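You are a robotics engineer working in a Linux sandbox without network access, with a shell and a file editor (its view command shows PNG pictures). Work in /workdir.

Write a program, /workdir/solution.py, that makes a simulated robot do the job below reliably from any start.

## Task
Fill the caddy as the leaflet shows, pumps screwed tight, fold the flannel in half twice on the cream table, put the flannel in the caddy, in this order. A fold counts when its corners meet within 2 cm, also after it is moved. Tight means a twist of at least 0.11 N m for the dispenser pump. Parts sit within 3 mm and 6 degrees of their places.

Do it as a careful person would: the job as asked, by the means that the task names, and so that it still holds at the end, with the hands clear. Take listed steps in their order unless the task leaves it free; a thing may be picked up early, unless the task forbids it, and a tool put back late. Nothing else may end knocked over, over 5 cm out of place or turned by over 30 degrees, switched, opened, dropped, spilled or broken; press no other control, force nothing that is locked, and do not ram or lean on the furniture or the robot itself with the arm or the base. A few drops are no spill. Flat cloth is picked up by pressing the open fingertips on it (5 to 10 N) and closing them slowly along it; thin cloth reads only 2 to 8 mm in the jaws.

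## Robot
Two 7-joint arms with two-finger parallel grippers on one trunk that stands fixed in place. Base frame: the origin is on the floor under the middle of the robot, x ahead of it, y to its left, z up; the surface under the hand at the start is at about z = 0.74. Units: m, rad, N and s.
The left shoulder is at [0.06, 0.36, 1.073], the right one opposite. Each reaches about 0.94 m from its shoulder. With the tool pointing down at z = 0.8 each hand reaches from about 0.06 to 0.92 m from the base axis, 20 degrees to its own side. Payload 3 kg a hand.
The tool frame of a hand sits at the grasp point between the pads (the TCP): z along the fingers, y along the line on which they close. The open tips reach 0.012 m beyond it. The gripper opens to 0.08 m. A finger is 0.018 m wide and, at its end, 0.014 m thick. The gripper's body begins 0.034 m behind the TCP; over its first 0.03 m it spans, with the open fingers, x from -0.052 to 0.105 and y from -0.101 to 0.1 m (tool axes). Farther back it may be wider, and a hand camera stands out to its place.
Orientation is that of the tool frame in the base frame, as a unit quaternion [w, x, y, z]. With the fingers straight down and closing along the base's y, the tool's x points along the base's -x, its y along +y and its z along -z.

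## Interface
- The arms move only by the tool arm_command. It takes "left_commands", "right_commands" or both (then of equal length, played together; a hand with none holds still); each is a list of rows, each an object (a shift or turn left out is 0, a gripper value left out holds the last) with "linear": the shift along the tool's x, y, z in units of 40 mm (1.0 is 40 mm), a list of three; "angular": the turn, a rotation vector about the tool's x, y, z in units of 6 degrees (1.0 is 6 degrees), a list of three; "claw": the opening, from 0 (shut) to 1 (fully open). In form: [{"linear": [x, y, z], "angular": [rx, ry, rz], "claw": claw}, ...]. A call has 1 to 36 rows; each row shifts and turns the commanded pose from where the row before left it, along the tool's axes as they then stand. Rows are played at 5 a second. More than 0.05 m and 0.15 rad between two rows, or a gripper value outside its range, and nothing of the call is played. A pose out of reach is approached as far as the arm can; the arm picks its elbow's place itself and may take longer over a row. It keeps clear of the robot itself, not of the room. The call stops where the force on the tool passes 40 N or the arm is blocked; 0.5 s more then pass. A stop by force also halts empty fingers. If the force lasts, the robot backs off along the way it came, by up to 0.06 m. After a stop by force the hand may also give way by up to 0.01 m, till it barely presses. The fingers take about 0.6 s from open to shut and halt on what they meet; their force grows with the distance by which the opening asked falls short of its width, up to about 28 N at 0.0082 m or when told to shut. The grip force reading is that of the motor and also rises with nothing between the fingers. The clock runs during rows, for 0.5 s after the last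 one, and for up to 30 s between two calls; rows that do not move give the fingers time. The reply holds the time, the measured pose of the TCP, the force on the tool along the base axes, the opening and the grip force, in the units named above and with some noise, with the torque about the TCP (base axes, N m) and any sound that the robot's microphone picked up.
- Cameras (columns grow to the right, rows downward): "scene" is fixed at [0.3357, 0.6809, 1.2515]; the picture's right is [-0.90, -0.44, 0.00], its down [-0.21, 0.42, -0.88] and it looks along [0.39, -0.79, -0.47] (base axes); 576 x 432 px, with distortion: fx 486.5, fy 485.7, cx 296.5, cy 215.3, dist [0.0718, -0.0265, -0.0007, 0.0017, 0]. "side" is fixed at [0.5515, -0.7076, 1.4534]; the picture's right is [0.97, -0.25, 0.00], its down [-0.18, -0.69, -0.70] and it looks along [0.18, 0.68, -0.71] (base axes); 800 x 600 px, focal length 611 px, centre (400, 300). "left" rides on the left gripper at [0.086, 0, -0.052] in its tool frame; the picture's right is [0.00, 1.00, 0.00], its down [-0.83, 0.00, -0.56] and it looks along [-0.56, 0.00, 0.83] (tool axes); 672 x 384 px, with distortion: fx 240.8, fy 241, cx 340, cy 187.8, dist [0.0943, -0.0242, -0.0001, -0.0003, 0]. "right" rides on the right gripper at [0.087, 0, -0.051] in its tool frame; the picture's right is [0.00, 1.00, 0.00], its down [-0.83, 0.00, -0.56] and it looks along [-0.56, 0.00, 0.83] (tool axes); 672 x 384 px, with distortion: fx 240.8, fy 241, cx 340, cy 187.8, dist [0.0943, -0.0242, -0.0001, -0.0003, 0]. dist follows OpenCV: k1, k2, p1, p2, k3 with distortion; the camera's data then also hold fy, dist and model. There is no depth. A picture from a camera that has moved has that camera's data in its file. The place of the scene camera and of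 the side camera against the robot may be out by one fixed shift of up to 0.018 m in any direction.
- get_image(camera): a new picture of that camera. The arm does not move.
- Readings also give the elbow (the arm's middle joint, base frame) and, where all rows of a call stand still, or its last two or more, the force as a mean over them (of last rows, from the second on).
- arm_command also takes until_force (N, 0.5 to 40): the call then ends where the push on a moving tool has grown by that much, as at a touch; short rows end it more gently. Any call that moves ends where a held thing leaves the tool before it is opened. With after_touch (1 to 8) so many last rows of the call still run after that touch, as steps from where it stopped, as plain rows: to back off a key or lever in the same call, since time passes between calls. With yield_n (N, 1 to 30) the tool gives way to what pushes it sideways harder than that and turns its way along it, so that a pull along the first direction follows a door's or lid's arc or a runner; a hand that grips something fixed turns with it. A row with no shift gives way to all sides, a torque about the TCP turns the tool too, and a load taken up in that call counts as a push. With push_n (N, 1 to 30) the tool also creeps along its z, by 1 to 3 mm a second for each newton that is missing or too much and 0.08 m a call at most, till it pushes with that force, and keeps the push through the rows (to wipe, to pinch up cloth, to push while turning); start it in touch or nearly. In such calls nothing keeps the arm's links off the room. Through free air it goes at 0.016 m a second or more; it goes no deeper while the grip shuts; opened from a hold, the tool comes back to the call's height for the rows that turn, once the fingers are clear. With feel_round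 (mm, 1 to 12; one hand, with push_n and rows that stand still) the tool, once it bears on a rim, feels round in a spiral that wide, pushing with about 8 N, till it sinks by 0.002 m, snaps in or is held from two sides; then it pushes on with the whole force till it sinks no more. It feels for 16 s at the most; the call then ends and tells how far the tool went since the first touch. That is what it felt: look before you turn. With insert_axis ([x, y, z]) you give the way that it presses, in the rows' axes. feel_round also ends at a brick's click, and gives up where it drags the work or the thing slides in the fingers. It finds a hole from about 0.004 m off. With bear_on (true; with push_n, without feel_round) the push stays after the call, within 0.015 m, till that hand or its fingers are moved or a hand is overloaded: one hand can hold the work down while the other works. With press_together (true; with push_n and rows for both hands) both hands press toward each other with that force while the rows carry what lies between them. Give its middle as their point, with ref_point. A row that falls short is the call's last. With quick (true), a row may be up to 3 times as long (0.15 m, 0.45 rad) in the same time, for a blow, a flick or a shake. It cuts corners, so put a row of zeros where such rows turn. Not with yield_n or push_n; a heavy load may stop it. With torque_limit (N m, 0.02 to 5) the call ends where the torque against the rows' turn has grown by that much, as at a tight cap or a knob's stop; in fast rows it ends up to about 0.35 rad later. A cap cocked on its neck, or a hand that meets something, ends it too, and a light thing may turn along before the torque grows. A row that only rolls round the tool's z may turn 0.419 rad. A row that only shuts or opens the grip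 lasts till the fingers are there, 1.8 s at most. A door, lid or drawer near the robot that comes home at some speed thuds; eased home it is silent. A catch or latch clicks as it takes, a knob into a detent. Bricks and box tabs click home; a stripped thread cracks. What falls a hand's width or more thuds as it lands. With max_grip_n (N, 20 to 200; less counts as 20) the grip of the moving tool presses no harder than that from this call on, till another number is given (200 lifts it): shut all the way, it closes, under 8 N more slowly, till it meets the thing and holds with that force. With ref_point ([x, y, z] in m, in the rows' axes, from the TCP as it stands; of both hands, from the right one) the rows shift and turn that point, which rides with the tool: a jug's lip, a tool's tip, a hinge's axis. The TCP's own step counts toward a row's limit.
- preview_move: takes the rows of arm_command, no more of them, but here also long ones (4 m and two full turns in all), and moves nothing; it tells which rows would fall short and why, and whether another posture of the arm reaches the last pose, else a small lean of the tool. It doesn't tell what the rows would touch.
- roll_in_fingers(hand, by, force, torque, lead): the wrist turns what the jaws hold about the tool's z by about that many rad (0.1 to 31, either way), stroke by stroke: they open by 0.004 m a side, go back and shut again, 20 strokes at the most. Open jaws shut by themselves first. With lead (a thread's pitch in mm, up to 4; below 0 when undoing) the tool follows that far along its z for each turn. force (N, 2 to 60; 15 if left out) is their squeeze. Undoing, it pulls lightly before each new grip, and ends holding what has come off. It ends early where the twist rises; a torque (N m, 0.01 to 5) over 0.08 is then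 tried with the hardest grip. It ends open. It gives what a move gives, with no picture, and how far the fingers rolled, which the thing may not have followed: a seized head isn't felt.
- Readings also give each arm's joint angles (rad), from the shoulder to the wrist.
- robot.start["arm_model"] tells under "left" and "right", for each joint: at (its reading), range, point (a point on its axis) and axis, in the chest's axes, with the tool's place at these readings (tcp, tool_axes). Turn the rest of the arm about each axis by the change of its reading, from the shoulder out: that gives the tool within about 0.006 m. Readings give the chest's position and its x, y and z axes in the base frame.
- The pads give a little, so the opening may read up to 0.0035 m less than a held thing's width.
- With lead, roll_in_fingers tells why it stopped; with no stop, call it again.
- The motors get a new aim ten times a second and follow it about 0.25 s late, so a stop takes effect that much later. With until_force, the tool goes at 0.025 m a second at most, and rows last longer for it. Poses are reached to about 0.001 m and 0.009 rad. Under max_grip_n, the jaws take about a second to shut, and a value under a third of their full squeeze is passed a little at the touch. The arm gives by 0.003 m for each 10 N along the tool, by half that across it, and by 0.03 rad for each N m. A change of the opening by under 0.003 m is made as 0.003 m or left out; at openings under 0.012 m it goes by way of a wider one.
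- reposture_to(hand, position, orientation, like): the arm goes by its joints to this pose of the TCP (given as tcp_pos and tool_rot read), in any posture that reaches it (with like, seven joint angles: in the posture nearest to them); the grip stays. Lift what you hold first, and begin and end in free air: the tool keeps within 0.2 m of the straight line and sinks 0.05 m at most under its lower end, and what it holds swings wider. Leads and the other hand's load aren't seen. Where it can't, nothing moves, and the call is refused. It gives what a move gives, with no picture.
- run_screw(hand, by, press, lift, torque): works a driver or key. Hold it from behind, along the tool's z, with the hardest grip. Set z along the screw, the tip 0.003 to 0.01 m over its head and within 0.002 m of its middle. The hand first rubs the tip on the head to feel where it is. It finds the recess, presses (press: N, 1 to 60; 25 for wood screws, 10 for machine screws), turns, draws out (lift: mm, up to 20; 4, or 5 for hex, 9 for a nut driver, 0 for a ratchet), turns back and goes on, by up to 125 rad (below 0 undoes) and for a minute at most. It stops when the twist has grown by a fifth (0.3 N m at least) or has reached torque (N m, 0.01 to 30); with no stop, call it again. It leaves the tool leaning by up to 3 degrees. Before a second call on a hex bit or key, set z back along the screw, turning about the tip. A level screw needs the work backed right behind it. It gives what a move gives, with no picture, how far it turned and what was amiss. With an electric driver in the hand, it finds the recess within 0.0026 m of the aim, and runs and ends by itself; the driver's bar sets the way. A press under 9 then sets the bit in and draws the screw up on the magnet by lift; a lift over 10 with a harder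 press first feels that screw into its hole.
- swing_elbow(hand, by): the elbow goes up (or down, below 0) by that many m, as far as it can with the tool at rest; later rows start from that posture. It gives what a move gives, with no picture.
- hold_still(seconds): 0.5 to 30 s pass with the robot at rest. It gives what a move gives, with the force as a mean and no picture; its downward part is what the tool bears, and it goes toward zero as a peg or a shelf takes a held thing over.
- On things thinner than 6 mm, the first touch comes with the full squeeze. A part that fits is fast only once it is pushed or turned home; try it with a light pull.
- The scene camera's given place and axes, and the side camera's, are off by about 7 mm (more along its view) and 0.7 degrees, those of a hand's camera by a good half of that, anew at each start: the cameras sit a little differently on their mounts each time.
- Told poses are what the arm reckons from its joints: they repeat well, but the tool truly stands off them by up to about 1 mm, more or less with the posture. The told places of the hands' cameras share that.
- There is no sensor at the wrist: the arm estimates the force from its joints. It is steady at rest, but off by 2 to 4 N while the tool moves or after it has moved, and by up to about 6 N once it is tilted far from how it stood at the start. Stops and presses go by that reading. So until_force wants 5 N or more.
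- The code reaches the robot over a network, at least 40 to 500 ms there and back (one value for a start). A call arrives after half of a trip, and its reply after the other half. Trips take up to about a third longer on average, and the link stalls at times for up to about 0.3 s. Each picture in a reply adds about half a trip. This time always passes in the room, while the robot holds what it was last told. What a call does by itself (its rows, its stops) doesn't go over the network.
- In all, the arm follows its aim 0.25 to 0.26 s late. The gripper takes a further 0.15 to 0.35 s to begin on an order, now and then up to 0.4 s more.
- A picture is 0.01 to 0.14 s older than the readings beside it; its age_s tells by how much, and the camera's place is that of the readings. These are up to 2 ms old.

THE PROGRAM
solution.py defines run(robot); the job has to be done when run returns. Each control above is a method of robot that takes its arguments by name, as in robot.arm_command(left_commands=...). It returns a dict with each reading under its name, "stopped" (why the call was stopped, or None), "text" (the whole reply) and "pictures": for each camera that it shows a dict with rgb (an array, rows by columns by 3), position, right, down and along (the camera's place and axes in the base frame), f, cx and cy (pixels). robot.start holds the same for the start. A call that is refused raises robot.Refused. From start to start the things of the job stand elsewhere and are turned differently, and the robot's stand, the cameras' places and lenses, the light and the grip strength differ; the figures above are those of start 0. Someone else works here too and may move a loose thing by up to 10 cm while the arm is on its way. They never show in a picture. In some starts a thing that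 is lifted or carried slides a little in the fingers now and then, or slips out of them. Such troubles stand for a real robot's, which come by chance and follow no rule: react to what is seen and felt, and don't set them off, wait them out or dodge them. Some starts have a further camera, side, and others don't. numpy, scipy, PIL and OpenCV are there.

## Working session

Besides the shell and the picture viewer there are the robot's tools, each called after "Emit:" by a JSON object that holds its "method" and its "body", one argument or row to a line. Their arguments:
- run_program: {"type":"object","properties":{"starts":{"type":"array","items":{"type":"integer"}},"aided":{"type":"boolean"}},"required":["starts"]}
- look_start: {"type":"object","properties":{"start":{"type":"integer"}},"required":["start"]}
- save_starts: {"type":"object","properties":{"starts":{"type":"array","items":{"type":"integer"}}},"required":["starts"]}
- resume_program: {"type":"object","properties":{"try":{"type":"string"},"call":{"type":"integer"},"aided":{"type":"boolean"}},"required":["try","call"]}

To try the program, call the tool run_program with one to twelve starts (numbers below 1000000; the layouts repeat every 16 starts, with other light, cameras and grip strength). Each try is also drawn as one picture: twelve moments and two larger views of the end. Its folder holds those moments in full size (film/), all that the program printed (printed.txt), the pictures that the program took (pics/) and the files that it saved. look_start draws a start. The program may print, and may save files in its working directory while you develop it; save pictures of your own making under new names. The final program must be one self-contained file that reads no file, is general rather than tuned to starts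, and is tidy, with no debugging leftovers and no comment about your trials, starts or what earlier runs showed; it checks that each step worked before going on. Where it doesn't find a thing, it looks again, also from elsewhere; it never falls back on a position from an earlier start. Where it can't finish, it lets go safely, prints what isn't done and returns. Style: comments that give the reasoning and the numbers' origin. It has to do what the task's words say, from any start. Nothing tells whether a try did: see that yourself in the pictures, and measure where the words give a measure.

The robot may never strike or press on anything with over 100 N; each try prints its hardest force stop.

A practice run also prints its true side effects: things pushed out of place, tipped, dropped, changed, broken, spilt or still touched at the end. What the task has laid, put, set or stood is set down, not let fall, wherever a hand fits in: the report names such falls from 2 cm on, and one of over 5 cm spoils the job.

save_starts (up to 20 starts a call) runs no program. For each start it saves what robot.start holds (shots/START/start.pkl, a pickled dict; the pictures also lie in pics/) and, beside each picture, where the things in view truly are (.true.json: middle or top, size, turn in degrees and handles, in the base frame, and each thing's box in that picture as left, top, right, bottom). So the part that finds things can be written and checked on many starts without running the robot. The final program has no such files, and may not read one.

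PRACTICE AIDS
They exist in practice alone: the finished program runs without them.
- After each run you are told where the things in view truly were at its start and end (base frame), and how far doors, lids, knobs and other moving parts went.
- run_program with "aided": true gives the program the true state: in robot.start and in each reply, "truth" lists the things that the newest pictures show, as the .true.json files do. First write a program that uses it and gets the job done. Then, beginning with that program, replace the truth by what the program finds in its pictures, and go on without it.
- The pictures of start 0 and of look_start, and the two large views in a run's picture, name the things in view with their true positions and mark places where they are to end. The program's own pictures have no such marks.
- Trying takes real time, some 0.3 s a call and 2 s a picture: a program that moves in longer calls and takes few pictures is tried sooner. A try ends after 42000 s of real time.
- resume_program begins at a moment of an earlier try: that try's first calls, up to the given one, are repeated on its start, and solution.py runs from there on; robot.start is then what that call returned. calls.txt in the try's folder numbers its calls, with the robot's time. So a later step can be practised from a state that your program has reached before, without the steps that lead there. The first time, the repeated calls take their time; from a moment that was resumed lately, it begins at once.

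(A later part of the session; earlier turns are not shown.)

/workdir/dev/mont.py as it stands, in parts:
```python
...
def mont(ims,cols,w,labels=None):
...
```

```bash
cd /workdir; cat > /tmp/chk.py <<'E'
import numpy as np, itertools
# start: caddy start (x,y,yaw), caddy end, wash, lotion, soap, corners
D={1038:((.838,-.345,-111),(.835,-.35,-101),(.785,-.244,-101),(.919,-.268,79),(.852,-.256,-101),[(.738,-.415),(.74,-.41),(.736,-.424),(.735,-.42)]),
1039:((.847,-.291,-93),(.827,-.292,-92),(.763,-.192,-92),(.898,-.197,-2),(.831,-.195,-93),[(.746,-.361),(.744,-.368),(.74,-.365),(.741,-.361)]),
1040:((.823,-.261,-95),(.801,-.28,-84),(.724,-.191,-84),(.858,-.177,-174),(.79,-.185,-84),[(.719,-.358),(.72,-.364),(.72,-.362),(.722,-.361)]),
1041:((.837,-.288,-62),(.816,-.289,-63),(.712,-.234,-63),(.832,-.173,27),(.773,-.204,117),[(.789,-.409),(.788,-.41),(.796,-.418),(.792,-.412)]),
1042:((.829,-.226,-111),(.827,-.229,-113),(.802,-.112,-23),(.927,-.167,-114),(.865,-.14,67),[(.725,-.277),(.727,-.28),(.722,-.284),(.724,-.28)]),
1043:((.831,-.212,-93),(.827,-.232,-96),(.768,-.129,175),(.903,-.142,-96),(.836,-.137,-96),[(.735,-.313),(.735,-.318),(.737,-.321),(.737,-.315)]),
1044:((.851,-.329,-92),(.836,-.304,-94),(.774,-.203,-94),(.91,-.212,-94),(.842,-.207,86),[(.76,-.395),(.759,-.397),(.753,-.397),(.752,-.39)]),
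1045:((.816,-.211,-87),(.818,-.228,-98),(.763,-.123,-98),(.898,-.142,-9),(.831,-.133,82),[(.73,-.307),(.727,-.31),(.726,-.309),(.728,-.303)]),
1046:((.826,-.237,-108),(.825,-.277,-107),(.787,-.165,-107),(.917,-.204,-107),(.852,-.185,73),[(.732,-.335),(.728,-.345),(.728,-.33),(.727,-.329)]),
1047:((.822,-.213,-98),(.814,-.215,-98),(.759,-.109,-98),(.894,-.128,-8),(.827,-.119,82),[(.731,-.295),(.728,-.293),(.724,-.297),(.726,-.295)]),
1048:((.852,-.306,-106),(.829,-.282,-106),(.791,-.17,164),(.921,-.207,-106),(.855,-.189,-106),[(.731,-.344),(.731,-.34),(.731,-.352),(.731,-.345)]),
1049:((.839,-.325,-75),(.815,-.326,-75),(.725,-.251,15),(.855,-.215,15),(.79,-.234,-75),[(.786,-.446),(.788,-.441),(.788,-.441),(.78,-.441)])}
for k,(a,b,w,l,s,c) in D.items():
    t=np.radians(b[2]); R=np.array([[np.cos(t),-np.sin(t)],[np.sin(t),np.cos(t)]])
    loc=[((np.array(p[:2])-b[:2])@R*1000).round().astype(int).tolist()+[(p[2]-b[2]+45)%90-45] for p in (w,s,l)]
    print(k,'caddy %2.0f mm %2d deg'%(1000*np.hypot(a[0]-b[0],a[1]-b[1]),abs(a[2]-b[2])),'corners %2.0f mm'%max(1000*np.hypot(p[0]-q[0],p[1]-q[1]) for p,q in itertools.combinations(c,2)),loc)
E
python3 /tmp/chk.py; grep -n "POCKET_X *[,=]" src/20_things.py | head -3; ls runs/056_start1049/film; md5sum solution.py src_056/solution_clean.py; grep -n -i -E "trial|start [0-9]|earlier run|debug|open\(|pickle|truth" solution.py
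python3 - <<'E'
import cv2,glob,sys
sys.path.insert(0,'/workdir/dev')
from mont import mont
ims=[];lab=[]
for d in sorted(glob.glob('/workdir/runs/056_start*')):
    f=sorted(glob.glob(d+'/pics/*_right.png'))[-1]; ims.append(cv2.imread(f)[0:300,130:540]); lab.append(d[-4:])
cv2.imwrite('/workdir/v/a.png',mont(ims,4,410,lab))
E
```

```text
1038 caddy  6 mm 10 deg corners 15 mm [[-95, -69, 0], [-96, -1, 0], [-97, 67, 0]]
1039 caddy 20 mm  1 deg corners  8 mm [[-98, -67, 0], [-97, 1, -1], [-97, 68, 0]]
1040 caddy 29 mm 11 deg corners  6 mm [[-97, -67, 0], [-96, -1, 0], [-96, 67, 0]]
1041 caddy 21 mm  1 deg corners 11 mm [[-96, -68, 0], [-95, 0, 0], [-96, 67, 0]]
1042 caddy  4 mm  2 deg corners  8 mm [[-98, -69, 0], [-97, 0, 0], [-96, 68, -1]]
1043 caddy 20 mm  3 deg corners  8 mm [[-96, -69, 1], [-95, -1, 0], [-97, 66, 0]]
1044 caddy 29 mm  2 deg corners 10 mm [[-96, -69, 0], [-97, -1, 0], [-97, 67, 0]]
1045 caddy 17 mm 11 deg corners  7 mm [[-96, -69, 0], [-96, 0, 0], [-96, 67, -1]]
1046 caddy 40 mm  1 deg corners 16 mm [[-96, -69, 0], [-96, -1, 0], [-97, 67, 0]]
1047 caddy  8 mm  0 deg corners  7 mm [[-97, -69, 0], [-97, 0, 0], [-97, 67, 0]]
1048 caddy 33 mm  0 deg corners 12 mm [[-97, -67, 0], [-97, -1, 0], [-97, 68, 0]]
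1049 caddy 24 mm  0 deg corners  8 mm [[-96, -68, 0], [-95, 0, 0], [-97, 67, 0]]
103:POCKET_X, POCKET_Y, TRAY_X = -0.0966, 0.0677, 0.031
107:         rectangle(0.0485, 0.0304, POCKET_X, -0.0283), rectangle(0.0485, 0.0304, POCKET_X, 0.0283)]
110:                       rectangle(0.0485, 0.0485, POCKET_X, POCKET_Y),
00_0s.png
01_28s.png
02_64s.png
03_91s.png
04_116s.png
05_155s.png
06_289s.png
07_438s.png
08_545s.png
09_686s.png
10_850s.png
11_1019s.png
4e098730094fe19c65cad0904dc17552  solution.py
4e098730094fe19c65cad0904dc17552  src_056/solution_clean.py
```

View /workdir/v/a.png

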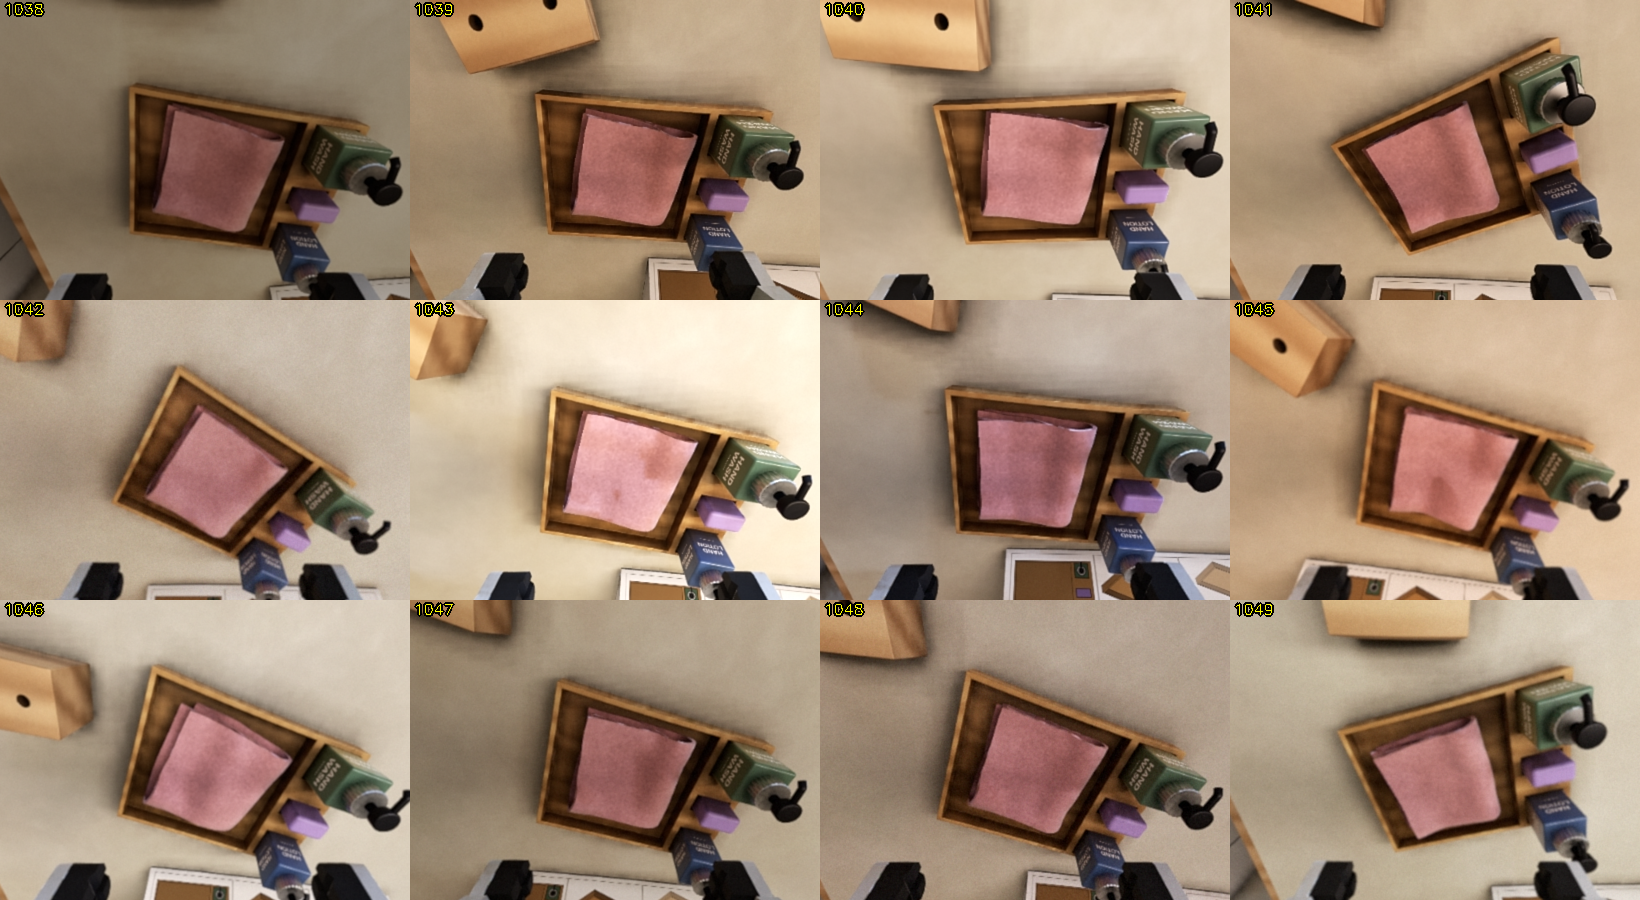

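View /workdir/runs/056_start1049/film.png

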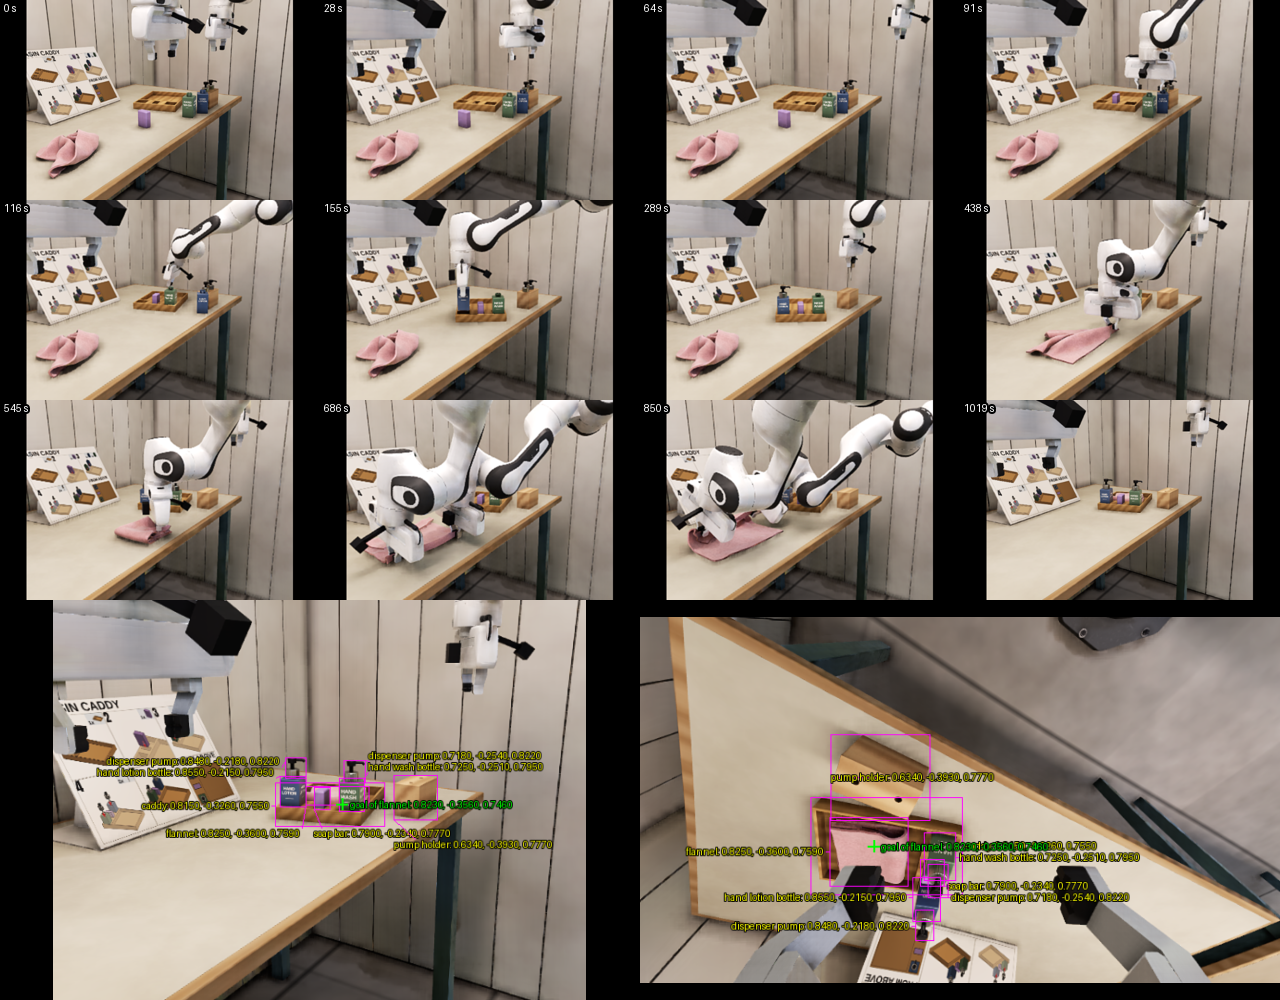

